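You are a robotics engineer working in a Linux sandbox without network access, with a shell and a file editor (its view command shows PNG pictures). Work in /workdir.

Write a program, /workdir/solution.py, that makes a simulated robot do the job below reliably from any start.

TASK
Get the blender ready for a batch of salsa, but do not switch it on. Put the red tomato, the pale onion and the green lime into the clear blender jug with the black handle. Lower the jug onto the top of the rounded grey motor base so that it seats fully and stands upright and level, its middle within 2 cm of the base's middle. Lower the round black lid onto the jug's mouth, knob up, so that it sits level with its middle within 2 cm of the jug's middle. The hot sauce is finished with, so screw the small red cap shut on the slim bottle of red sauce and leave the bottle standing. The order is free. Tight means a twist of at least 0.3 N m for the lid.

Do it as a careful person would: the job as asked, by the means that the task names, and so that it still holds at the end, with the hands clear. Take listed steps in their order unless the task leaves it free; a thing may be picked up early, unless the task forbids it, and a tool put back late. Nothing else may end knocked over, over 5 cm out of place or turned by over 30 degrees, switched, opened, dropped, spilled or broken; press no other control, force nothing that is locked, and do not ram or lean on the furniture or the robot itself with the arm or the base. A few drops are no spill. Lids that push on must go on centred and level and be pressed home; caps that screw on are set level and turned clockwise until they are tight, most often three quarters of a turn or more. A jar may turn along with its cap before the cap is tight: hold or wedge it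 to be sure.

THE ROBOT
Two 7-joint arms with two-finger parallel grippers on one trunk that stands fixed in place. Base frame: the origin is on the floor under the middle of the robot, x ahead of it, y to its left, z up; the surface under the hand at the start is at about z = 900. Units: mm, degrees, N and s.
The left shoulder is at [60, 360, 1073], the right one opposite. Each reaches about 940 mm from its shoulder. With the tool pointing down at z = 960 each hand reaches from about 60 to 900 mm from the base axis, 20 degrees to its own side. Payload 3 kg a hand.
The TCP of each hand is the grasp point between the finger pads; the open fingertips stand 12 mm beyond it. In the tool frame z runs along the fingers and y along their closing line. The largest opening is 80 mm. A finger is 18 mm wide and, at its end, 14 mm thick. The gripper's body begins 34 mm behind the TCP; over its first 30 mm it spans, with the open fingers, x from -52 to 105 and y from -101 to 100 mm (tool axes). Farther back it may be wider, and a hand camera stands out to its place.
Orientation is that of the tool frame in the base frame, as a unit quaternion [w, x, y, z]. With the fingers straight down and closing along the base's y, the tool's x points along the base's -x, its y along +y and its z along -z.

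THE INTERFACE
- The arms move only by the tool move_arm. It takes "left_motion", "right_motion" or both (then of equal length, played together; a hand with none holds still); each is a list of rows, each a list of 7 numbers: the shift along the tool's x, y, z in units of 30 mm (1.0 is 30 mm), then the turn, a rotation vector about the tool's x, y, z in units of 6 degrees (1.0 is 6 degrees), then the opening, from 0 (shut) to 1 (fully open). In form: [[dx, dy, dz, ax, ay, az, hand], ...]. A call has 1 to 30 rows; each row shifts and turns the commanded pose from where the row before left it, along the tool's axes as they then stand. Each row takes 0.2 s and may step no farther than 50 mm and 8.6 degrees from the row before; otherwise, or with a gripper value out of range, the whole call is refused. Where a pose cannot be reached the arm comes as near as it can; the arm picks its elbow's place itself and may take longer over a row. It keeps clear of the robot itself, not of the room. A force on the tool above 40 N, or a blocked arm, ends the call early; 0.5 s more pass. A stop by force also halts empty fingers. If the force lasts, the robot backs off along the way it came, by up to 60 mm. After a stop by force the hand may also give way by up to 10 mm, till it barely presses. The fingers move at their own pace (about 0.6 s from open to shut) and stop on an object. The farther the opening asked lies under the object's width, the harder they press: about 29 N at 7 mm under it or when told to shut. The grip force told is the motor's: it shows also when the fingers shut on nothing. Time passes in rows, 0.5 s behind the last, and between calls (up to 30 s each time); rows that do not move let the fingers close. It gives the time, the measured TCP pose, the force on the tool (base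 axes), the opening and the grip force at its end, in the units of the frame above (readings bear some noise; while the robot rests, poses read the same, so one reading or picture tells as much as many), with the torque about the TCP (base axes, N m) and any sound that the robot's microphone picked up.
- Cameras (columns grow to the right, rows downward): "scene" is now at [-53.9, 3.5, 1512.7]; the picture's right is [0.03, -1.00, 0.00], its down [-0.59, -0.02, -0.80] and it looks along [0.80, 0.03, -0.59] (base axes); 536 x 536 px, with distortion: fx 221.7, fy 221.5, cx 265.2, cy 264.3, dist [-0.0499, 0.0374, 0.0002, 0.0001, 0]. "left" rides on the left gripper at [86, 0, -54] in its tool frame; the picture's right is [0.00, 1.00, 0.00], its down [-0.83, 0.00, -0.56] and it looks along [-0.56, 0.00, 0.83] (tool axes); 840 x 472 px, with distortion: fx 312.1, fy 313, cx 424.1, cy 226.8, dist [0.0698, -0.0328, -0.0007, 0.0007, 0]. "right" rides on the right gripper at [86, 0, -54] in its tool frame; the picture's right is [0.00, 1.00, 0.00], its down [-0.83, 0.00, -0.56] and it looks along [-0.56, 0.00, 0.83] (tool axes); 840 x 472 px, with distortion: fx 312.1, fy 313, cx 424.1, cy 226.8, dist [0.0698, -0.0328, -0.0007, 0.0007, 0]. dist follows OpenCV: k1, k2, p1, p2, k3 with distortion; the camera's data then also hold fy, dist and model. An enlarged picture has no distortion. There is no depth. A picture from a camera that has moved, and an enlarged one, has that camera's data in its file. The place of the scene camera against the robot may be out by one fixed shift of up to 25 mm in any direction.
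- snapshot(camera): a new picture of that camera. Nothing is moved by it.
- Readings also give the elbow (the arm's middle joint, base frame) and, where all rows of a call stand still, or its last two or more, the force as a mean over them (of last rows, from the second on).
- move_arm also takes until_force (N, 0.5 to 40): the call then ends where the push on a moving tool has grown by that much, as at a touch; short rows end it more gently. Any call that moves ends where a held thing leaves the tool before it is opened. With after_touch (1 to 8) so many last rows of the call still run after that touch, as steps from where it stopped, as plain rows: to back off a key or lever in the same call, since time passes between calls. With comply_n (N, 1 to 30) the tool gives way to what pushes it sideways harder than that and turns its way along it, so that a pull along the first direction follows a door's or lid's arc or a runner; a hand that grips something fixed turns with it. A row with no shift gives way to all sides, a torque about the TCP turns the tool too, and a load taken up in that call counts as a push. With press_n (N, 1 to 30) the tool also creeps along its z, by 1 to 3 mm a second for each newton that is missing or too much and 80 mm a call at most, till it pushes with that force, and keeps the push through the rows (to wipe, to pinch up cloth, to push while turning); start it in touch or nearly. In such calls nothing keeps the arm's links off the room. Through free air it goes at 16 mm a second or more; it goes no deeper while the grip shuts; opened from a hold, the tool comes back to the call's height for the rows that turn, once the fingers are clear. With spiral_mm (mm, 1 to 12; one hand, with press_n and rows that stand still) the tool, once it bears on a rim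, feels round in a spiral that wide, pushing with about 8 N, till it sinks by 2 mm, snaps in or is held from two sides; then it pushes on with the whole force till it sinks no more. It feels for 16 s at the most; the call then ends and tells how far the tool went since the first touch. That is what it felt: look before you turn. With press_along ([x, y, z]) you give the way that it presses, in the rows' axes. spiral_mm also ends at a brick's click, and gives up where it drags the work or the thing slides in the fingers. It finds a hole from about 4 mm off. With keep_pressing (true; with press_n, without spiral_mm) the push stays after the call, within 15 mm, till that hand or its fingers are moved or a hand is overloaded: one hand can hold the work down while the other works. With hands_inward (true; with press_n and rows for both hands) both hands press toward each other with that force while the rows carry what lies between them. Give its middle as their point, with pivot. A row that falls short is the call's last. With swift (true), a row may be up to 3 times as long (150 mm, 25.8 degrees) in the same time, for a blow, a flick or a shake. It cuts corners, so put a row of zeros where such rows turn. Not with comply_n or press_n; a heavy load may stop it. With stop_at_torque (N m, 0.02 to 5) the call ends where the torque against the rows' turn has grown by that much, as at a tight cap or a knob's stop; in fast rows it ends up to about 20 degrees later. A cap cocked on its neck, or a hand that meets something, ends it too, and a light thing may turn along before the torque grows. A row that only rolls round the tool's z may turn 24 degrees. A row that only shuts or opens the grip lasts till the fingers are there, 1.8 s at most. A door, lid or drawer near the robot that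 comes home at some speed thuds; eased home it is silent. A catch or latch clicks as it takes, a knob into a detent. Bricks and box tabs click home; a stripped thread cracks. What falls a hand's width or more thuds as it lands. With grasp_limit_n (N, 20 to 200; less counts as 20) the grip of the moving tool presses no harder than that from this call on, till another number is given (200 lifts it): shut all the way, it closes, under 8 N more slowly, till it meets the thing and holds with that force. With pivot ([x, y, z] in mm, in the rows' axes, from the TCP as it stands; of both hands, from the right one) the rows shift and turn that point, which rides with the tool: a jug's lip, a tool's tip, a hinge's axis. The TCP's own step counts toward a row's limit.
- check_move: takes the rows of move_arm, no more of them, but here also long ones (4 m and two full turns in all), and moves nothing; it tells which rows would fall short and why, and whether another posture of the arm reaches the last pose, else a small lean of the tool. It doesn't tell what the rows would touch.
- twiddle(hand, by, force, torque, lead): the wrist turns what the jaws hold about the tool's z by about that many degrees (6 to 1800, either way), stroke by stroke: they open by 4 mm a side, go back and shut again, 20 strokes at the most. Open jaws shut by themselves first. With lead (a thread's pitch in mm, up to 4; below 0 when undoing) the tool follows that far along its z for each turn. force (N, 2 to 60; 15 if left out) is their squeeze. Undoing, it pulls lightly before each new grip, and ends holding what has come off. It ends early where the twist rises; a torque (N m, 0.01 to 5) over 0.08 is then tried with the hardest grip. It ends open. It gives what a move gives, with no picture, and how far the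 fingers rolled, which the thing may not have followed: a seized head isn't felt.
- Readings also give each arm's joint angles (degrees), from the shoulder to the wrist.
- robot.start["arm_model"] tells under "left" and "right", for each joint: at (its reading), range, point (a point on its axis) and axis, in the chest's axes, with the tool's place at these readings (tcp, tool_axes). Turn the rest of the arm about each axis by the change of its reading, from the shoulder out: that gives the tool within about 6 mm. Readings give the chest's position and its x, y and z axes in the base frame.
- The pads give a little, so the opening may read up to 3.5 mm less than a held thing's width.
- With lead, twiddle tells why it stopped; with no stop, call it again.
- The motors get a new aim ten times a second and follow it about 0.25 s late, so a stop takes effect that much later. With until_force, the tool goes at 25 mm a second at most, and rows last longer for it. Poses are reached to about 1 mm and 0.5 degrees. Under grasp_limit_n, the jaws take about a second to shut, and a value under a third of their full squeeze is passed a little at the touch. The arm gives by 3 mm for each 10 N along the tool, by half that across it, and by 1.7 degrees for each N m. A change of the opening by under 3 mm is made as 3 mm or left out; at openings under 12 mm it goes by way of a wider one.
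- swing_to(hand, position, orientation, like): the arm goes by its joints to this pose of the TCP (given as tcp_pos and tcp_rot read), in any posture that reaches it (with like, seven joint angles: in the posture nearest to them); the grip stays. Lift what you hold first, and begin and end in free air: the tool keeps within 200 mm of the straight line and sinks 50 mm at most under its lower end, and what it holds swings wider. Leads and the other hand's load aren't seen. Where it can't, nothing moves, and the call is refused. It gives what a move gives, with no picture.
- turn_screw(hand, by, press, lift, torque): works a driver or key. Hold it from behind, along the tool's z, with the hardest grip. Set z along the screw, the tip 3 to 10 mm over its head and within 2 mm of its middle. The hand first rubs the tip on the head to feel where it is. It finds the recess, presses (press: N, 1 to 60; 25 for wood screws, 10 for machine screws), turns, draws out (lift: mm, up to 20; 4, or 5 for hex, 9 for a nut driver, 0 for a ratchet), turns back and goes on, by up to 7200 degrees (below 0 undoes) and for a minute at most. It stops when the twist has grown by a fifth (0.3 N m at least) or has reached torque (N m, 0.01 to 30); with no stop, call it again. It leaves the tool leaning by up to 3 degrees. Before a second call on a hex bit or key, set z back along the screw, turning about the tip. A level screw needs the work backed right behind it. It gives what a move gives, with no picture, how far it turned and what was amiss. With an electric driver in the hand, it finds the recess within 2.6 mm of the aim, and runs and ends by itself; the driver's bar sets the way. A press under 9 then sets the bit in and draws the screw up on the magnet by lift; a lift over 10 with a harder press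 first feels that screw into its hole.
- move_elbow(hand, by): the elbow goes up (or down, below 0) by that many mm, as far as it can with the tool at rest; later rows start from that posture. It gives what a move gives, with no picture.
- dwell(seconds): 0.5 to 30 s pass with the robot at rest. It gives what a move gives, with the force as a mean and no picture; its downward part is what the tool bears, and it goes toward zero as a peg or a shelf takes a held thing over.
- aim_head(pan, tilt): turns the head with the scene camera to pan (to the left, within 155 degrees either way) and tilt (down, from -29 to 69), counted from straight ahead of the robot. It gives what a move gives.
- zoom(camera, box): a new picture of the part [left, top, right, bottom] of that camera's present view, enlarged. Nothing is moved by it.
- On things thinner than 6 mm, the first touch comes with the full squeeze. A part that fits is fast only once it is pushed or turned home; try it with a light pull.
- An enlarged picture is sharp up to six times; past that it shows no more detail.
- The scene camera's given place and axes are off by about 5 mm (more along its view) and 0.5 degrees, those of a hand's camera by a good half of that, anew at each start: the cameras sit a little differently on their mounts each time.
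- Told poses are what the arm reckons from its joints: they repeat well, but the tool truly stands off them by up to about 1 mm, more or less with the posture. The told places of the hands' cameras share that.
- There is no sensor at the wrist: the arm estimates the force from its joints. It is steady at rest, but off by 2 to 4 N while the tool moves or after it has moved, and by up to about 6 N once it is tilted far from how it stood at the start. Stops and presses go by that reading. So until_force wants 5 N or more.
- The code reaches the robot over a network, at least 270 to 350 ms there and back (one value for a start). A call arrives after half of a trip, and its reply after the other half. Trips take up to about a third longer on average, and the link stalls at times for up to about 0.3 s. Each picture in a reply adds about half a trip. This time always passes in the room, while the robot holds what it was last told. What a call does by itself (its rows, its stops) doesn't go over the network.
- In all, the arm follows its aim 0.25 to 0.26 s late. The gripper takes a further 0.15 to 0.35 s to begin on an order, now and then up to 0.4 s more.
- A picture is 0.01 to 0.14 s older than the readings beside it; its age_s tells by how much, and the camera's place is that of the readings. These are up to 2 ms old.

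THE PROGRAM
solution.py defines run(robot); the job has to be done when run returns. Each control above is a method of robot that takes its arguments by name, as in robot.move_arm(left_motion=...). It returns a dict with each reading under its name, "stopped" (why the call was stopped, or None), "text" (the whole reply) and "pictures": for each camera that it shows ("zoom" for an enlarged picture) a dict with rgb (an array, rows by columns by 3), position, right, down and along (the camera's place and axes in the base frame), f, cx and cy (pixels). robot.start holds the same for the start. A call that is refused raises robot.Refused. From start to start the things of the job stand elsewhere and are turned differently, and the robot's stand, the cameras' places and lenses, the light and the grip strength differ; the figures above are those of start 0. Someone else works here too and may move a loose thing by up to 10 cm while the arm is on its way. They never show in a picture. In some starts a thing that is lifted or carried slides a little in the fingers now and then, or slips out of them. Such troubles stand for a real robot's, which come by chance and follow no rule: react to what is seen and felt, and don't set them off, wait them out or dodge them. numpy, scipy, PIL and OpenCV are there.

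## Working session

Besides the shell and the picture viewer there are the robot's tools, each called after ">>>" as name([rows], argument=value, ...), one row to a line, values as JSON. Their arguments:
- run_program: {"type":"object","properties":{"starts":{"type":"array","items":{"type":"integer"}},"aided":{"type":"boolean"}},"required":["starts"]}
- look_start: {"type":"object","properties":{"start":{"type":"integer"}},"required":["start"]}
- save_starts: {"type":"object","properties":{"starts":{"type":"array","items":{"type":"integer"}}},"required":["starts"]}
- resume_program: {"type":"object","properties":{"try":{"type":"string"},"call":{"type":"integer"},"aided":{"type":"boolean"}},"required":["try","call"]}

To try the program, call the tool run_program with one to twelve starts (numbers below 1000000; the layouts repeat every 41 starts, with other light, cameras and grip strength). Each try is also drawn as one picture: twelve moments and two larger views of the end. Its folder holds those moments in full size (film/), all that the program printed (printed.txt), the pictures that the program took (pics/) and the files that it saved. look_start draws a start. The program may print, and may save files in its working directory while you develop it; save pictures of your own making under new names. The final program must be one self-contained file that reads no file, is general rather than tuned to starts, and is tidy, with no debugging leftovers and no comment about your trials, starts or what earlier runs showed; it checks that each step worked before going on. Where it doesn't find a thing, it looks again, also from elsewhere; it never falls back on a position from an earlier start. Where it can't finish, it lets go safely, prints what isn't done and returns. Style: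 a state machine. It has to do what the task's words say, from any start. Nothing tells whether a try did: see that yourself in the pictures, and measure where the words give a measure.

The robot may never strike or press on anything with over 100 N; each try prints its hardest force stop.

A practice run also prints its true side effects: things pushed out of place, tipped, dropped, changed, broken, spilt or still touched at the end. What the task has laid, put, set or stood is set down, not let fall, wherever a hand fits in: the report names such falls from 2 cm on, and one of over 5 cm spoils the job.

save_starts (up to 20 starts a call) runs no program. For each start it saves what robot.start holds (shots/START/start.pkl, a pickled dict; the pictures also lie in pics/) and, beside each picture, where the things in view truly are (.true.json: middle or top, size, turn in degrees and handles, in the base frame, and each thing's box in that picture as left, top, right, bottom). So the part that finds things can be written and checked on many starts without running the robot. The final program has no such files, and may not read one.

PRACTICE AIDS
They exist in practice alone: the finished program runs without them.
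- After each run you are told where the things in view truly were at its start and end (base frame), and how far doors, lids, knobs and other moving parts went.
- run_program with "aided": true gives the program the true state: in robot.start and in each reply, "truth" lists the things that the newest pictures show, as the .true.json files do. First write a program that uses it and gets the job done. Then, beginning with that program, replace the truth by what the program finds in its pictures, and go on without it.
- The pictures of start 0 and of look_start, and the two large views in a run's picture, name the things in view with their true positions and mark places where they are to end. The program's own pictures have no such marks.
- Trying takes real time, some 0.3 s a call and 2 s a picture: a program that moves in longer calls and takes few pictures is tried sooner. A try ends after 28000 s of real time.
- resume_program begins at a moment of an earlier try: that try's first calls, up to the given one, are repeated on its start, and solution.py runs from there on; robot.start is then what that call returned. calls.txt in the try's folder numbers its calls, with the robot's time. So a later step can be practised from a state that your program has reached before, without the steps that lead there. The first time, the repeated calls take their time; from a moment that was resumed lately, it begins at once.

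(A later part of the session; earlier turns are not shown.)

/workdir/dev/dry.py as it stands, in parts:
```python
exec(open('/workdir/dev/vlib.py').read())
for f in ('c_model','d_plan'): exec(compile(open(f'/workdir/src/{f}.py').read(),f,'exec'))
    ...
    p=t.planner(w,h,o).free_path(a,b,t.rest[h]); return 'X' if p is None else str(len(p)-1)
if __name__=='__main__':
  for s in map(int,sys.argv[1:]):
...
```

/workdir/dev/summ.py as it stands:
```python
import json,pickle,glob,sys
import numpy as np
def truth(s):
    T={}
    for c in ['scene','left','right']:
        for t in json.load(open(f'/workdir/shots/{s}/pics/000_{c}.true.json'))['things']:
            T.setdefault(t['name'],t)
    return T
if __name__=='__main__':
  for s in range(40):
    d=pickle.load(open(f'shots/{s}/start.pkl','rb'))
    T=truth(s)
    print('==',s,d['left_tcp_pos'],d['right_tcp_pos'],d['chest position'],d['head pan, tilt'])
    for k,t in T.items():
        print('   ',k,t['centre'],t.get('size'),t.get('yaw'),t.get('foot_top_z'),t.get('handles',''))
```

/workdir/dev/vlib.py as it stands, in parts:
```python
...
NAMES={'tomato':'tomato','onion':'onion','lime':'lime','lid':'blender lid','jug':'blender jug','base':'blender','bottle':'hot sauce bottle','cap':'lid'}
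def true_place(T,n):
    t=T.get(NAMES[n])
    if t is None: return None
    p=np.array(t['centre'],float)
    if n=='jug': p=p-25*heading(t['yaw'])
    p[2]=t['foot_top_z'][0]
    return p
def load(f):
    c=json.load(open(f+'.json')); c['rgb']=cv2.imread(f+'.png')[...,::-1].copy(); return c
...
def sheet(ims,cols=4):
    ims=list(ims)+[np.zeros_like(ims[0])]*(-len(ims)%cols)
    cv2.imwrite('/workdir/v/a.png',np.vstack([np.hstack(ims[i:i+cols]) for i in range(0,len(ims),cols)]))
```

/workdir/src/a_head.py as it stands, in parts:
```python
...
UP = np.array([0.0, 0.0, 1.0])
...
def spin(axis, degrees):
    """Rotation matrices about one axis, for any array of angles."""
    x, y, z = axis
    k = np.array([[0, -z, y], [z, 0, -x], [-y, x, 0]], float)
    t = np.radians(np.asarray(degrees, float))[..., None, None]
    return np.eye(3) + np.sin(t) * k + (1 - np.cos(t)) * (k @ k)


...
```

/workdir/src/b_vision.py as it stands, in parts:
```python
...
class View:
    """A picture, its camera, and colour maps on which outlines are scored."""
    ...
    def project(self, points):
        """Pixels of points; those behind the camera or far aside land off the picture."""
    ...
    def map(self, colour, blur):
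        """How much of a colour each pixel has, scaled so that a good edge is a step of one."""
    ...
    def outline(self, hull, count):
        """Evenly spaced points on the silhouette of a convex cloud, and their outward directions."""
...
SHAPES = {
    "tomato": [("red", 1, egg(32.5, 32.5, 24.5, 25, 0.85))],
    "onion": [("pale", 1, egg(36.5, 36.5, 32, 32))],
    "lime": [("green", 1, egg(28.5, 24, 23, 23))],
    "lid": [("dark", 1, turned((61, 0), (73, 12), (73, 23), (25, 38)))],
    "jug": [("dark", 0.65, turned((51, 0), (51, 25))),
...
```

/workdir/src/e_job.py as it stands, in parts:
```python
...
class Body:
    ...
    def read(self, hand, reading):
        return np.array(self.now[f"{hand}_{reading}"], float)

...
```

```bash
cd /workdir; ls runs/017_start0; grep -v "swing_to\|move_arm" runs/017_start0/log.txt | cut -c1-230 | head -150
```

```text
calls.txt
film
film.png
log.txt
pics
printed.txt
shots.json
solution.py
  0    0.0 ORIENT
  4    8.6 room [ 415. -297.    0.] 0.2 {'left': array([-0.9,  1.1, -1.2]), 'right': array([-0.3, -1.7,  0.4])}
  4    8.6 SURVEY
  4    8.6   SEARCH tomato 4 0.68 [ 520.4 -207.9  900. ] true [ 522. -209.  900.]
  4    8.6   SEARCH lime 4 0.75 [ 488.5 -108.7  900. ] true [ 491. -109.  900.]
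  4    8.6   SEARCH onion 4 0.52 [494.    9.1 900. ] true [499.   9. 900.]
  4    8.6   SEARCH lid 4 0.76 [489.5 204.6 900. ] true [495. 204. 900.]
  4    8.6   SEARCH jug 4 0.60 [659.5 179.  900. ] true [663. 177. 900.]
  4    8.6   SEARCH base 4 0.88 [701.8 -98.7 900. ] true [ 706. -102.  900.]
  4    8.6   SEARCH bottle 4 0.35 [ 810.5 -242.7  900. ] true [ 815. -246.  900.]
  4    8.6   SEARCH cap 4 0.57 [ 747.  -248.2  900. ] true None
  4    8.6   FOUND tomato[-2  1  0] lime[-3  0  0] onion[-5  0  0] lid[-5  1  0] jug[-4  2  0] base[-4  3  0] bottle[-4  3  0] cap@[ 747 -248  900] lost set()
  4    8.6 CHOOSE
  4    8.6 PLAN jug jug -> base right cost 21 lean -10.0 place [ 597.   156.2 1081.3] end [ 654.2  -52.2 1231.3] cpu 11
  4    8.6 REACH
  8   45.6   SEE jug  0.33 at [662.1 177.9 900. ] moved [ 2.7 -1.1  0. ] err [-0.9  0.9  0. ] tilt 0
 10   49.7   SEE jug  0.38 at [662.8 176.1 900. ] moved [ 0.7 -1.8  0. ] err [-0.2 -0.9  0. ] tilt 0
 12   52.6   SEE jug  0.38 at [656.1 183.  900. ] moved [-6.7  6.9  0. ] err [-6.9  6.   0. ] tilt 0
 12   52.6 TROUBLE reach the jug has moved
 12   52.6 RECOVER
 16   62.5 SURVEY
 19   64.9   FOUND tomato[-2  1  0] lime[-3  0  0] onion[-5  0  0] lid[-5  1  0] jug[-7  6  0] base[-4  3  0] bottle[-4  3  0] cap@[ 747 -248  900] lost set()
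 19   64.9 CHOOSE
 19   64.9 PLAN jug jug -> base right cost 17 lean 10.0 place [ 622.9  125.4 1081.3] end [ 658.5 -149.1 1231.3] cpu 11
 19   64.9 REACH
 23   83.8   SEE jug  0.29 at [655.5 180.3 900. ] moved [-0.7 -2.7  0. ] err [-7.5  3.3  0. ] tilt 0
 25   88.0   SEE jug  0.23 at [662.1 184.8 900. ] moved [6.7 4.4 0. ] err [-0.9  7.8  0. ] tilt 0
 25   88.0 TROUBLE reach the jug is not where it was expected
 25   88.0 RECOVER
 29   96.6 SURVEY
 32   98.4   FOUND tomato[-2  1  0] lime[-3  0  0] onion[-5  0  0] lid[-5  1  0] jug[-8  3  0] base[-4  3  0] bottle[-4  3  0] cap@[ 747 -248  900] lost set()
 32   98.4 CHOOSE
 32   98.4 PLAN jug jug -> base right cost 20 lean -10.0 place [ 597.9  147.1 1081.3] end [ 650.1  -56.9 1231.3] cpu 11
 32   98.4 REACH
 36  117.8   SEE jug  0.29 at [648.1 187.4 900. ] moved [-7.3  7.1  0. ] err [-14.9  10.4   0. ] tilt 0
 38  122.2   SEE jug  0.31 at [643.9 188.5 900. ] moved [-4.2  1.1  0. ] err [-19.1  11.5   0. ] tilt 0
 38  122.2 TROUBLE reach the jug has moved
 38  122.2 RECOVER
 42  131.0 SURVEY
 45  132.6   FOUND tomato[-2  1  0] lime[-3  0  0] onion[-5  0  0] lid[-5  1  0] jug[-9  4  0] base[-4  3  0] bottle[-4  3  0] cap@[ 747 -248  900] lost set()
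 45  132.6 CHOOSE
 45  132.6 PLAN jug jug -> base right cost 19 lean -10.0 place [ 588.6  169.1 1081.3] end [ 664.1  -43.9 1231.3] cpu 8
 45  132.6 REACH
 49  149.9   SEE jug  0.22 at [652.7 179.4 900. ] moved [-1.3 -1.3  0. ] err [-10.3   2.4   0. ] tilt 0
 49  149.9 TROUBLE reach the jug is not where it was expected
 49  149.9 RECOVER
 49  149.9 SURVEY
 54  156.9   FOUND tomato[-2  1  0] lime[-3  0  0] onion[-5  0  0] lid[-5  1  0] jug[-9  4  0] base[-4  3  0] bottle[-4  3  0] cap@[ 747 -248  900] lost set()
 54  156.9 CHOOSE
 54  156.9 PLAN jug jug -> base right cost 20 lean -10.0 place [ 596.5  147.4 1081.3] end [ 648.7  -58.6 1231.3] cpu 10
 54  156.9 REACH
 58  176.2   SEE jug  0.26 at [663.6 178.3 900. ] moved [ 9.6 -2.4  0. ] err [0.6 1.3 0. ] tilt 0
 60  180.5   SEE jug  0.27 at [661.  179.1 900. ] moved [-2.7  0.9  0. ] err [-2.   2.1  0. ] tilt 0
 62  183.3   SEE jug  0.22 at [663.  175.8 900. ] moved [ 2.  -3.3  0. ] err [-0.  -1.2  0. ] tilt 0
 62  183.3 TROUBLE reach the jug is not where it was expected
 62  183.3 RECOVER
 66  192.5 SURVEY
 69  194.1   FOUND tomato[-2  1  0] lime[-3  0  0] onion[-5  0  0] lid[-5  1  0] jug[-2  2  0] base[-4  3  0] bottle[-4  3  0] cap@[ 747 -248  900] lost set()
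 69  194.1 CHOOSE
 69  194.1 PLAN jug jug -> base right cost 21 lean -10.0 place [ 595.5  190.7 1081.3] end [ 661.7  -45.7 1231.3] cpu 11
 69  194.1 REACH
 73  214.9   SEE jug  0.24 at [664.1 176.5 900. ] moved [ 3.1 -2.7  0. ] err [ 1.1 -0.5  0. ] tilt 0
 73  214.9 TROUBLE reach the jug is not where it was expected
 73  214.9 RECOVER
 73  214.9 SURVEY
 78  221.8   FOUND tomato[-2  1  0] lime[-3  0  0] onion[-5  0  0] lid[-5  1  0] jug[-2  2  0] base[-4  3  0] bottle[-4  3  0] cap@[ 747 -248  900] lost set()
 78  221.8 CHOOSE
 78  221.8 PLAN jug jug -> base right cost 19 lean -10.0 place [ 595.5  190.7 1081.3] end [ 669.   -40.8 1231.3] cpu 12
 78  221.8 REACH
 82  243.0   SEE jug  0.24 at [663.4 176.5 900. ] moved [ 2.4 -2.7  0. ] err [ 0.4 -0.5  0. ] tilt 0
 82  243.0 TROUBLE reach the jug is not where it was expected
 82  243.0 RECOVER
 82  243.0 SURVEY
 87  250.0   FOUND tomato[-2  1  0] lime[-3  0  0] onion[-5  0  0] lid[-5  1  0] jug[-2  2  0] base[-4  3  0] bottle[-4  3  0] cap@[ 747 -248  900] lost set()
 87  250.0 CHOOSE
 87  250.0 PLAN onion onion -> jug left cost 26 lean 40.0 place [492.    6.6 935.8] end [ 658.4  177.2 1107.8] cpu 4
 87  250.0 REACH
 91  261.4   SEE onion  0.67 at [497.8   9.5 900. ] moved [3.8 0.4 0. ] err [-1.2  0.5  0. ] tilt 0
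 93  265.4   SEE onion  0.60 at [498.2   9.8 900. ] moved [0.4 0.2 0. ] err [-0.8  0.8  0. ] tilt 0
 95  268.0   SEE onion  0.52 at [497.8   9.5 900. ] moved [-0.4 -0.2  0. ] err [-1.2  0.5  0. ] tilt 0
 95  268.0 GRASP
 96  270.0 CARRY
100  283.1 LOWER
101  285.3 RELEASE
104  289.0 SURVEY
108  294.1   FOUND tomato[-2  1  0] lime[-3  0  0] lid[-5  1  0] jug[-2  2  0] base[-4  3  0] bottle[-4  3  0] cap@[ 747 -248  900] lost set()
108  294.1 CHOOSE
108  294.1 PLAN lime lime -> jug left cost 34 lean 0.0 place [ 488.5 -108.7  923. ] end [ 662.   179.3 1111.1] cpu 5
108  294.1 REACH
112  307.7   SEE lime  0.76 at [ 489.8 -108.5  900. ] moved [1.3 0.2 0. ] err [-1.2  0.5  0. ] tilt 0
114  311.7   SEE lime  0.75 at [ 489.8 -108.5  900. ] moved [0. 0. 0.] err [-1.2  0.5  0. ] tilt 0
116  314.6   SEE lime  0.63 at [ 489.8 -108.5  900. ] moved [0. 0. 0.] err [-1.2  0.5  0. ] tilt 0
116  314.6 GRASP
117  317.6 CARRY
121  331.0 LOWER
122  333.2 RELEASE
125  337.1 SURVEY
129  343.4   FOUND tomato[-2  1  0] lid[-5  1  0] jug[-8  5  0] base[-4  3  0] bottle[-4  3  0] cap@[ 747 -248  900] lost set()
129  343.4 CHOOSE
129  343.4 PLAN tomato tomato -> jug left cost 31 lean 0.0 place [ 520.4 -207.9  929. ] end [ 655.   182.1 1117. ] cpu 5
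129  343.4 REACH
133  356.8   SEE tomato  0.70 at [ 522.1 -209.2  900. ] moved [ 1.8 -1.3  0. ] err [ 0.1 -0.2  0. ] tilt 0
135  360.8   SEE tomato  0.63 at [ 521.5 -209.2  900. ] moved [-0.7  0.   0. ] err [-0.5 -0.2  0. ] tilt 0
137  364.3   SEE tomato  0.64 at [ 520.8 -209.2  900. ] moved [-0.7  0.   0. ] err [-1.2 -0.2  0. ] tilt 0
137  364.3 GRASP
138  366.7 CARRY
142  380.0 LOWER
143  382.2 RELEASE
146  385.7 SURVEY
150  390.6   FOUND lid[-5  1  0] jug[-8  5  0] base[-4  3  0] bottle[-4  3  0] cap@[ 747 -248  900] lost set()
150  390.6 CHOOSE
150  390.6 PLAN lid lid -> jug left cost 10 lean 12.0 place [489.5 204.6 940.1] end [ 655.   182.1 1145.1] cpu 5
150  390.6 REACH
154  403.6   SEE lid  0.76 at [495.5 205.5 900. ] moved [6.  0.9 0. ] err [0.5 1.5 0. ] tilt 0
156  407.6   SEE lid  0.55 at [495.3 205.  900. ] moved [-0.2 -0.4  0. ] err [0.3 1.  0. ] tilt 0
158  410.2   SEE lid  0.67 at [495.1 205.5 900. ] moved [-0.2  0.4  0. ] err [0.1 1.5 0. ] tilt 0
158  410.2 GRASP
159  412.9 CARRY
161  414.3   SEE lid slide 0.71 at [495.2 204.6 920. ] moved [-0.3 -0.3 -2.4] err [ 0.2  0.6 -2. ] tilt 0
163  418.0   SEE lid slide 0.69 at [ 488.9  205.1 1129.2] moved [0.2 0.3 0.3] err [ 0.9  0.1 -1.8] tilt 0
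165  420.7   SEE lid slide 0.60 at [ 606.2  196.6 1128.5] moved [-1.3  0.5 -1. ] err [-0.8  1.6 -2.5] tilt 0
167  422.8   SEE lid slide 0.63 at [ 654.8  181.7 1128.8] moved [ 0.4 -0.3  0.4] err [-0.2  0.7 -3.2] tilt 0
167  422.8 SEAT
176  437.9 TROUBLE seat the lid did not find its seat
176  437.9 RECOVER
186  459.0 SURVEY
189  460.2   FOUND lid[0 1 0] jug[-7  5  0] base[-4  3  0] bottle[-4  3  0] cap@[ 747 -248  900] lost set()
189  460.2 CHOOSE
189  460.2 PLAN lid lid -> jug left cost 12 lean 12.0 place [495.1 205.5 940.1] end [ 655.   182.1 1145.1] cpu 4
189  460.2 REACH
193  472.4   SEE lid  0.72 at [495.3 206.1 900. ] moved [0.2 0.7 0. ] err [0.3 2.1 0. ] tilt 0
195  476.4   SEE lid  0.61 at [494.  205.7 900. ] moved [-1.3 -0.4  0. ] err [-1.   1.7  0. ] tilt 0
197  479.2   SEE lid  0.64 at [494.4 205.7 900. ] moved [0.4 0.  0. ] err [-0.6  1.7  0. ] tilt 0
197  479.2 GRASP
198  482.1 CARRY
200  483.5   SEE lid slide 0.71 at [493.7 206.5 919.2] moved [-0.2  0.5 -2.7] err [-0.3  1.5 -1.8] tilt 1
203  488.3   SEE lid slide 0.67 at [ 495.   206.2 1129.7] moved [-0.4  0.2  1.2] err [-1.   1.2 -1.3] tilt 0
205  491.6   SEE lid slide 0.50 at [ 655.4  182.5 1130.9] moved [0.1 0.  0.7] err [ 0.4  1.5 -0.1] tilt 1
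205  491.6 SEAT
216  509.0 RELEASE
219  512.7   SEE lid  0.66 at [ 659.8  180.7 1093. ] moved [ 0.4 -1.5  0. ] err [-0.2  1.7  0. ] tilt 0
219  512.7 SURVEY
223  518.1   FOUND lid[-7  4  0] jug[-7  5  0] base[-4  3  0] bottle[-4  3  0] cap@[ 747 -248  900] lost set()
223  518.1 CHOOSE
223  518.1 PLAN cap bottle -> counter right cost 27 lean -25.0 place [ 810.5 -242.7 1069. ] end [ 483.7 -207.8 1069. ] cpu 12
223  518.1 REACH
227  537.4   SEE bottle  0.50 at [ 814.7 -246.5  900. ] moved [ 4.2 -3.8  0. ] err [-0.3 -0.5  0. ] tilt 0
229  541.4   SEE bottle  0.48 at [ 814.7 -246.3  900. ] moved [0.  0.2 0. ] err [-0.3 -0.3  0. ] tilt 0
231  544.1   SEE bottle  0.54 at [ 814.5 -246.3  900. ] moved [-0.2  0.   0. ] err [-0.5 -0.3  0. ] tilt 0
231  544.1 GRASP
```

```bash
cd /workdir; awk '$1>=167 && $1<=177 || $1>=205 && $1<=217 || $1>=231' runs/017_start0/log.txt | grep -v swing_to | sed 's/ q \[[^]]*\]//; s/move_arm //; s/stopped in row/row/; s/: the force on the tool changed.*/ TOUCH/' | cut -c1-200; grep -c swing_to runs/017_start0/log.txt; grep -o "dq [0-9]*" runs/017_start0/log.txt | sort | uniq -c
cat > dev/rv.py <<'E'
exec(open('/workdir/dev/vlib.py').read())
import glob
def shots(run): return {int(k):v for k,v in json.load(open(glob.glob(f'/workdir/runs/{run}*')[0]+'/shots.json')).items()}
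def rview(run,n,S=None):
    S=S or shots(run); s=S[n]; d=glob.glob(f'/workdir/runs/{run}*')[0]
    c=load(f'{d}/pics/{n:03d}_{s["hand"]}'); v=View(c,s['shift'],np.array(s['cast'],np.float32)); v.rgb=c['rgb']; v.T=s['truth']; v.s=s; return v
def draw(v,name,place,yaw,col=(0,255,255),im=None):
    im=v.rgb[...,::-1].copy() if im is None else im
    for c,w,cl in (SHAPES[name] if isinstance(name,str) else name):
        P,_=v.outline(place+cl@spin(UP,yaw).T,48)
        for u in v.project(P): cv2.circle(im,(int(round(u[0])),int(round(u[1]))),1,col,-1)
    return im
if __name__=='__main__':
    run,name=sys.argv[1:3]; ims=[]
    for n in map(int,sys.argv[3:]):
        v=rview(run,n); p=true_place(v.T,name)
        im=v.rgb[...,::-1].copy() if p is None else draw(v,name,p,v.T[NAMES[name]]['yaw'])
        cv2.putText(im,str(n),(5,20),0,.7,(0,255,255),2); ims.append(im)
    sheet(ims,2)
E
python3 dev/rv.py 017 jug 8 12 25 36 49 73
```

```text
167  422.8   SEE lid slide 0.63 at [ 654.8  181.7 1128.8] moved [ 0.4 -0.3  0.4] err [-0.2  0.7 -3.2] tilt 0
167  422.8 SEAT
168  424.9     left [ 656.4  181.3 1152.9] op 50.7 gf 29.2 F [-1.6 -1.   0.5]    
169  426.9     left [ 656.   182.2 1144.7] op 50.7 gf 28.8 F [-1.  -2.1  0.5]  row 6 (left hand) TOUCH
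170  428.2     left [ 656.2  182.2 1152.5] op 50.7 gf 29.1 F [-0.7 -1.4  0.2]    
171  429.2     left [ 653.2  178.1 1152.9] op 50.7 gf 29.5 F [-1.1 -0.7  0.9]    
172  431.3     left [ 653.5  177.8 1144.6] op 50.7 gf 28.9 F [-0.5 -0.2  1.9]  row 6 (left hand) TOUCH
173  432.6     left [ 653.2  178.1 1153.1] op 50.7 gf 29.3 F [-0.8 -1.1  0.8]    
174  433.6     left [ 658.6  177.9 1152.2] op 50.7 gf 28.6 F [-0.9 -1.4  1.5]    
175  436.4     left [ 659.   177.6 1132.5] op 50.7 gf 28.9 F [0.7 0.3 6.3]    
176  437.9     left [ 658.   178.2 1149.1] op 50.7 gf 28.6 F [-0.1 -0.3 -0.2]    
176  437.9 TROUBLE seat the lid did not find its seat
176  437.9 RECOVER
177  439.1     left [ 655.6  181.8 1171.7] op 50.7 gf 29.7 F [ 0.3 -0.3 -0.8]    
205  491.6   SEE lid slide 0.50 at [ 655.4  182.5 1130.9] moved [0.1 0.  0.7] err [ 0.4  1.5 -0.1] tilt 1
205  491.6 SEAT
206  493.7     left [ 655.4  181.4 1150.4] op 51.1 gf 28.4 F [-1.9 -1.   1.1]    
207  495.7     left [ 655.1  181.2 1144.1] op 51.1 gf 29.6 F [-1.4 -0.6  2. ]  row 6 (left hand) TOUCH
208  496.7     left [ 655.   181.2 1150.7] op 51.1 gf 29.0 F [-0.9  0.1 -1.3]    
209  497.7     left [ 653.1  177.6 1150.6] op 51.1 gf 29.4 F [-1.   0.1 -0.4]    
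210  499.8     left [ 654.   178.  1142.9] op 51.1 gf 29.4 F [-1.4 -1.  -0.1]  row 6 (left hand) TOUCH
211  501.1     left [ 652.4  177.  1151.4] op 51.1 gf 29.1 F [-1.6 -0.7  0.2]    
212  502.1     left [ 657.5  177.1 1150.5] op 51.1 gf 29.0 F [-2.1 -1.2 -0.2]    
213  504.4     left [ 658.   177.1 1139.1] op 51.1 gf 29.0 F [ 0.  -0.7  1.4]  row 7 (left hand) TOUCH
214  505.6     left [ 656.7  176.9 1150.5] op 51.1 gf 29.2 F [-1.9 -0.1  0.9]    
215  506.6     left [ 660.1  181.9 1151.1] op 51.1 gf 28.6 F [-2.5 -1.8  1.8]    
216  509.0     left [ 659.8  181.  1137.5] op 51.1 gf 29.3 F [ 0.2 -2.   1.4]  row 8 (left hand) TOUCH
216  509.0 RELEASE
217  510.6     left [ 659.8  181.2 1137.6] op 78.1 gf 0.2 F [-0.3 -0.9  1.7]    
231  544.1   SEE bottle  0.54 at [ 814.5 -246.3  900. ] moved [-0.2  0.   0. ] err [-0.5 -0.3  0. ] tilt 0
231  544.1 GRASP
232  546.5     right [ 814.6 -245.9 1069.4] op 21.5 gf 29.2 F [-1.6 -1.2  1.9]    
232  546.5 CARRY
233  547.9     right [ 815.2 -246.  1090.6] op 21.5 gf 29.1 F [-0.9 -1.8 -2.4]    
234  550.4     right [ 701.9 -260.5 1182.7] op 21.5 gf 28.8 F [ 0.  -1.  -1.5]    
235  554.1     right [ 436.8 -225.7 1182.2] op 21.5 gf 28.7 F [-0.3 -0.5 -1.5]    
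236  556.1     right [ 483.9 -207.3 1093.4] op 21.5 gf 29.3 F [-1.1 -1.7 -1.2]    
236  556.1 LOWER
237  558.9     right [ 483.9 -207.3 1069.5] op 21.5 gf 29.2 F [-0.7 -0.7 -1.6]  row 10 (right hand) TOUCH
237  558.9 RELEASE
238  560.8     right [ 483.2 -207.7 1069.1] op 56.2 gf 0.0 F [-0.6 -1.1  0.6]    
239  562.8     right [ 458.2 -209.4 1123.8] op 56.2 gf 0.1 F [-0.9 -1.4  0.1]    
240  562.8   SEE bottle  0.50 at [ 483.3 -208.5  900. ] moved [-0.4 -0.7  0. ] err [-0.7 -0.5  0. ] tilt 0
240  562.8 SURVEY
243  569.0     right [ 310.4 -330.1 1399.8] op 79.9 gf 0.1 F [0.4 0.7 1.5]    
245  569.0   FOUND lid[-7  4  0] jug[-7  5  0] base[-4  3  0] bottle[-1 -1  0] cap@[ 747 -248  900] lost set()
245  569.0 CHOOSE
245  569.0 PLAN cap cap -> bottle right cost 31 lean -25.0 place [ 747.  -248.2  918.2] end [ 483.3 -208.5 1101.2] cpu 3
245  569.0 REACH
248  580.2     right [ 760.1 -284.2  999.5] op 52.2 gf 0.0 F [-0.6 -0.6  2.4]    
249  580.2   SEE cap top  0.83 at [ 750.1 -249.6  900. ] moved [ 3.1 -1.3  0. ] err [0.1 0.4 0. ] tilt 0
250  584.0     right [ 754.4 -261.6  945.1] op 52.2 gf 0.1 F [-0.4 -0.2  1.4]    
251  584.0   SEE cap top  0.83 at [ 750.4 -250.2  900. ] moved [ 0.2 -0.7  0. ] err [ 0.4 -0.2  0. ] tilt 0
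252  586.6     right [ 750.6 -251.1  918.5] op 52.2 gf 0.0 F [-1.9 -0.6  2.7]    
253  586.6   SEE cap top  0.75 at [ 750.6 -251.1  900. ] moved [ 0.2 -0.9  0. ] err [ 0.6 -1.1  0. ] tilt 0
253  586.6 GRASP
254  588.8     right [ 750.6 -251.1  918.5] op 26.6 gf 28.8 F [-1.9 -0.6  2.7]    
254  588.8 CARRY
255  590.2     right [ 750.4 -250.1  940.4] op 26.6 gf 29.2 F [ 0.2 -0.4  1.6]    
256  590.2   SEE cap slide 0.78 at [ 749.8 -248.5  921.6] moved [-0.6  1.7 -0.7] err [-0.2  0.5 -0.4] tilt 1
257  593.9     right [ 638.5 -267.3 1123.8] op 26.6 gf 29.6 F [-0.9 -0.9 -0.1]    
258  593.9   SEE cap slide 0.74 at [ 638.  -265.5 1105.3] moved [ 0.  -0.   0.3] err [-0.   0.5 -0.7] tilt 0
259  597.1     right [ 483.9 -209.4 1125.8] op 26.6 gf 28.5 F [-1.3  0.   1.7]    
260  597.1   SEE cap slide 0.74 at [ 483.3 -207.4 1106.6] moved [ 0.   0.5 -0.7] err [-0.7  0.6 -0.4] tilt 1
260  597.1 SEAT
261  597.1   SEE neck  0.59 at [ 483.3 -207.2  900. ] moved [0.  1.3 0. ] err [-0.7  0.8  0. ] tilt 0
262  599.8     right [ 484.2 -208.5 1107.3] op 26.6 gf 28.9 F [-1.8 -0.7  2.6]    
263  602.7     right [ 483.6 -209.9 1090.1] op 26.6 gf 28.7 F [-2.9  0.2  1. ]  row 10 (right hand) TOUCH
263  602.7 RELEASE
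264  604.3     right [ 483.6 -209.9 1090.1] op 51.8 gf 0.1 F [-2.7  0.4  1.2]    
265  606.3     right [ 495.  -232.  1144.4] op 51.8 gf 0.0 F [-1.2 -0.2  0.4]    
266  606.3   SEE cap top  0.81 at [ 481.8 -210.1 1072. ] moved [-1.5 -3.   0. ] err [ 0.8 -1.1  1. ] tilt 0
266  606.3 SURVEY
268  611.9     right [ 310.2 -330.7 1399.7] op 79.5 gf 0.0 F [ 0.8 -0.8  0. ]    
270  611.9   FOUND lid[-7  4  0] jug[-7  5  0] base[-4  3  0] bottle[2 2 0] cap[-4  6  1] lost set()
270  611.9 CHOOSE
270  611.9 PLAN screw bottle -> held left cost 8 lean None place [ 482.7 -202.2  987. ] end None cpu 2
270  611.9 REACH
275  625.0     left [ 473.2 -124.8 1032.4] op 72.2 gf 0.0 F [-1.9 -2.5 -0.1]    
276  625.0   SEE bottle  0.37 at [ 480.4 -211.8  900. ] moved [-2.9 -4.7  0. ] err [-0.6 -2.8  0. ] tilt 0
277  629.0     left [ 477.7 -180.1 1001.5] op 72.2 gf 0.1 F [-3.8 -1.1  1.3]    
278  629.0   SEE bottle  0.33 at [ 479.8 -206.1  900. ] moved [-0.7  5.8  0. ] err [-1.2  2.9  0. ] tilt 0
279  631.6     left [ 479.7 -201.6  987.4] op 72.2 gf 0.1 F [-2.7 -1.9  0.4]    
280  631.6   SEE bottle  0.27 at [ 480.7 -206.1  900. ] moved [0.9 0.  0. ] err [-0.3  2.9  0. ] tilt 0
280  631.6 GRASP
281  634.3     left [ 479.1 -201.9  987.7] op 44.4 gf 29.0 F [-1.7 -2.  -0.1]    
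281  634.3 SCREW
283  638.5     right [ 483.7 -206.8 1132.1] op 49.6 gf 0.0 F [-0.8 -1.4  1.9]    
284  638.5   SEE cap top  0.83 at [ 480.3 -209.4 1072. ] moved [ 3.1 -6.4  0. ] err [0.3 0.6 1. ] tilt 0
285  640.7     right [ 486.  -213.7 1116.8] op 49.6 gf 0.1 F [ 0.5 -2.3  1. ]    
286  640.7   SEE cap top  0.81 at [ 480.3 -210.1 1072. ] moved [ 0.  -0.7  0. ] err [ 0.3 -0.1  1. ] tilt 0
287  643.3     right [ 486.4 -214.8 1086.9] op 49.6 gf 0.0 F [ 0.2 -0.3  1.1]    
288  643.3   SEE cap top  0.78 at [ 480.3 -211.  1072. ] moved [ 0.  -0.9  0. ] err [ 0.3 -1.   1. ] tilt 0
289  680.8     twiddle right [ 480.5 -210.1 1083.7] op 41.8 gf 0.1 F [0.  0.8 0.3]  the twist at the wrist rose to the torque asked for {'fingers rolled': 259.0, 'strokes': 5} ['fingers rolled: 259.0'
290  682.4     right [ 480.5 -210.1 1083.7] op 50.0 gf 0.2 F [0.  0.7 0.2]   {'fingers rolled': 259.0, 'strokes': 5} 
291  685.0     right [ 479.9 -210.7 1173.5] op 50.0 gf 0.0 F [ 0.2 -0.3 -0.1]   {'fingers rolled': 259.0, 'strokes': 5} 
292  685.0   SEE cap top  0.81 at [ 482.1 -209.5 1072. ] moved [1.8 1.5 0. ] err [ 1.1 -1.5  4. ] tilt 1
294  690.4     left [ 479.  -201.7  987.4] op 72.2 gf 0.0 F [-2.4 -2.3  0.5]   {'fingers rolled': 259.0, 'strokes': 5} 
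295  693.0     left [ 469.  -124.3 1032.3] op 72.2 gf 0.2 F [-1.8 -2.9  0.1]   {'fingers rolled': 259.0, 'strokes': 5} 
295  693.0 SURVEY
299  701.5     left [ 309.7  329.2 1400. ] op 79.9 gf 0.1 F [ 1.1 -1.5 -0.8]   {'fingers rolled': 259.0, 'strokes': 5} 
300  703.1     right [ 310.3 -330.  1399.8] op 79.9 gf 0.0 F [-0.2  0.   0.9]   {'fingers rolled': 259.0, 'strokes': 5} 
302  703.1   FOUND lid[-7  4  0] jug[-7  5  0] base[-4  3  0] bottle[1 5 0] cap[-6 11  4] lost set()
302  703.1 CHOOSE
302  703.1 REPORT
65
     22 dq 0
     16 dq 1
     14 dq 2
      5 dq 3
      1 dq 4
      3 dq 5
      2 dq 6
      2 dq 7Traceback (most recent call last):
  File "/workdir/dev/rv.py", line 16, in <module>
    v=rview(run,n); p=true_place(v.T,name)
  File "/workdir/dev/rv.py", line 6, in rview
    c=load(f'{d}/pics/{n:03d}_{s["hand"]}'); v=View(c,s['shift'],np.array(s['cast'],np.float32)); v.rgb=c['rgb']; v.T=s['truth']; v.s=s; return v
  File "<string>", line 21, in load
FileNotFoundError: [Errno 2] No such file or directory: '/workdir/runs/017_start0/pics/008_right.json'
```

View /workdir/v/a.png

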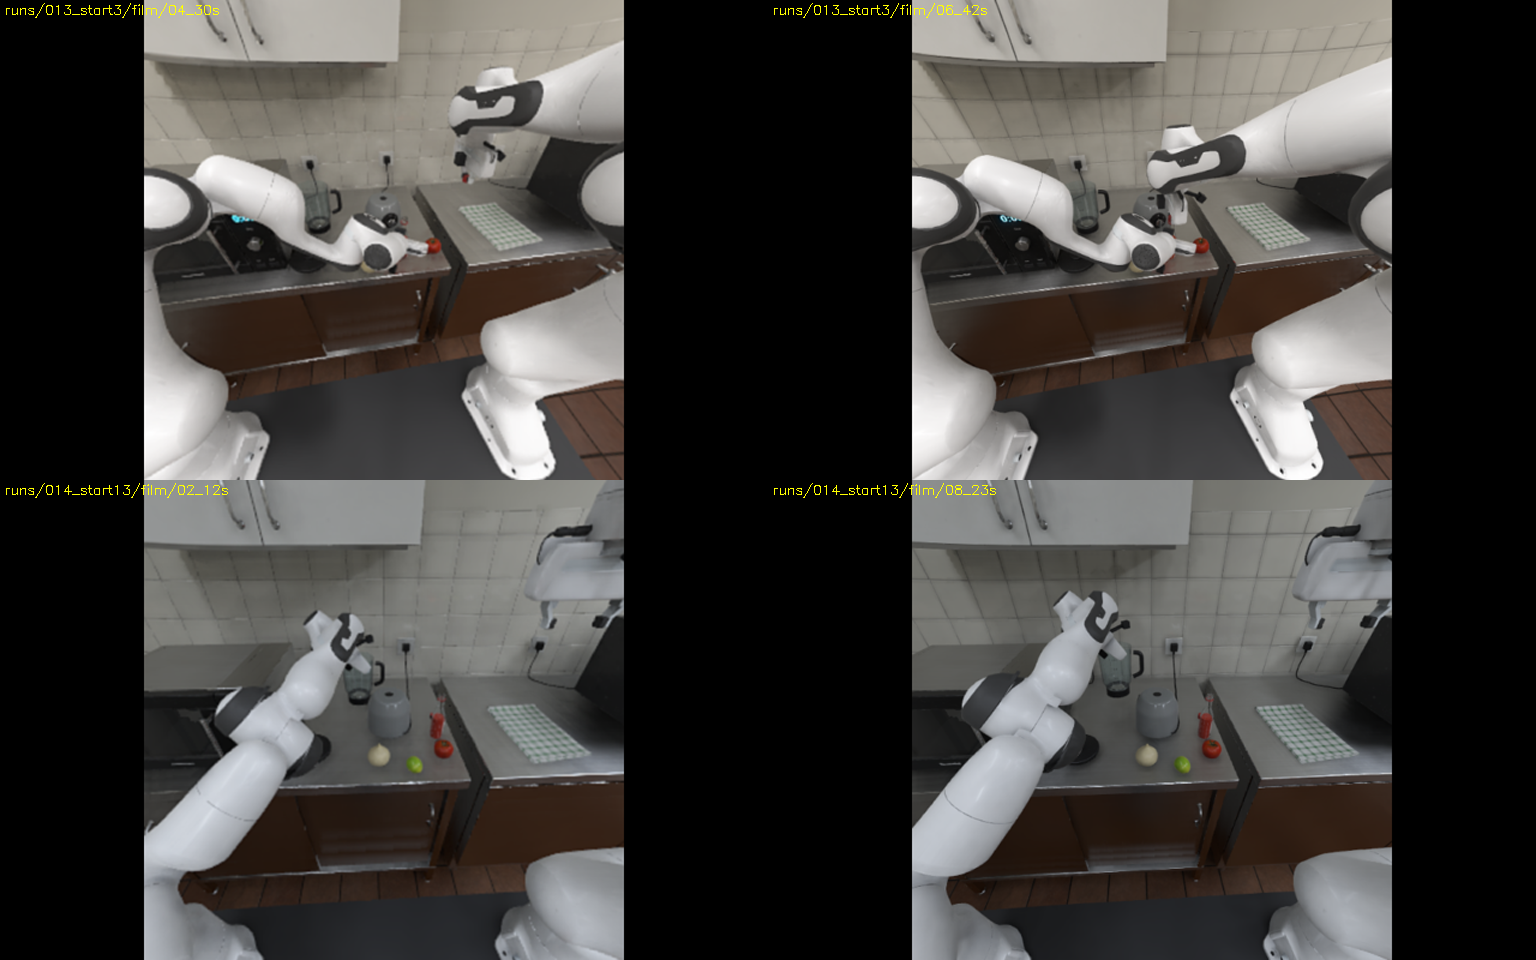

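```bash
cd /workdir; ls; ls src dev; wc -l src/*; ls runs | tail -5; ls runs/017_start0; ls runs/017_start0/pics | head -50
```

```text
__pycache__
dev
pics
runs
shots
solution.py
src
start0
v
dev:
build.sh
debug_tail.py
dry.py
e1.py
e10.py
e2.py
e3.py
e4.py
e5.py
e6.py
e7.py
e8.py
e9.py
fing.py
kin0.py
lib0.py
mk.sh
mont.py
par.sh
pdbg.py
ptest.py
ptest2.py
ptest3.py
r2.py
rect.py
rooms.pkl
rv.py
summ.py
summ2.py
tri.py
vlib.py
vtest0.py
vtest1.py
vtest2.py
vtest3.py
vtest4.py

src:
a_head.py
b_vision.py
c_model.py
d_plan.py
e_job.py
   77 src/a_head.py
  229 src/b_vision.py
  187 src/c_model.py
  404 src/d_plan.py
  472 src/e_job.py
 1369 total
014_start36
015_start0
016_start0
016_start4
017_start0
calls.txt
film
film.png
log.txt
pics
printed.txt
shots.json
solution.py
000_left.json
000_left.png
000_right.json
000_right.png
000_scene.json
000_scene.png
004_left.json
004_left.png
005_right.json
005_right.png
010_right.json
010_right.png
013_right.json
013_right.png
015_right.json
015_right.png
023_left.json
023_left.png
024_right.json
024_right.png
029_right.json
029_right.png
032_right.json
032_right.png
039_left.json
039_left.png
040_right.json
040_right.png
045_right.json
045_right.png
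048_right.json
048_right.png
055_left.json
055_left.png
056_right.json
056_right.png
061_right.json
061_right.png
066_left.json
066_left.png
067_right.json
067_right.png
072_right.json
072_right.png
075_right.json
075_right.png
077_right.json
077_right.png
084_left.json
084_left.png
```

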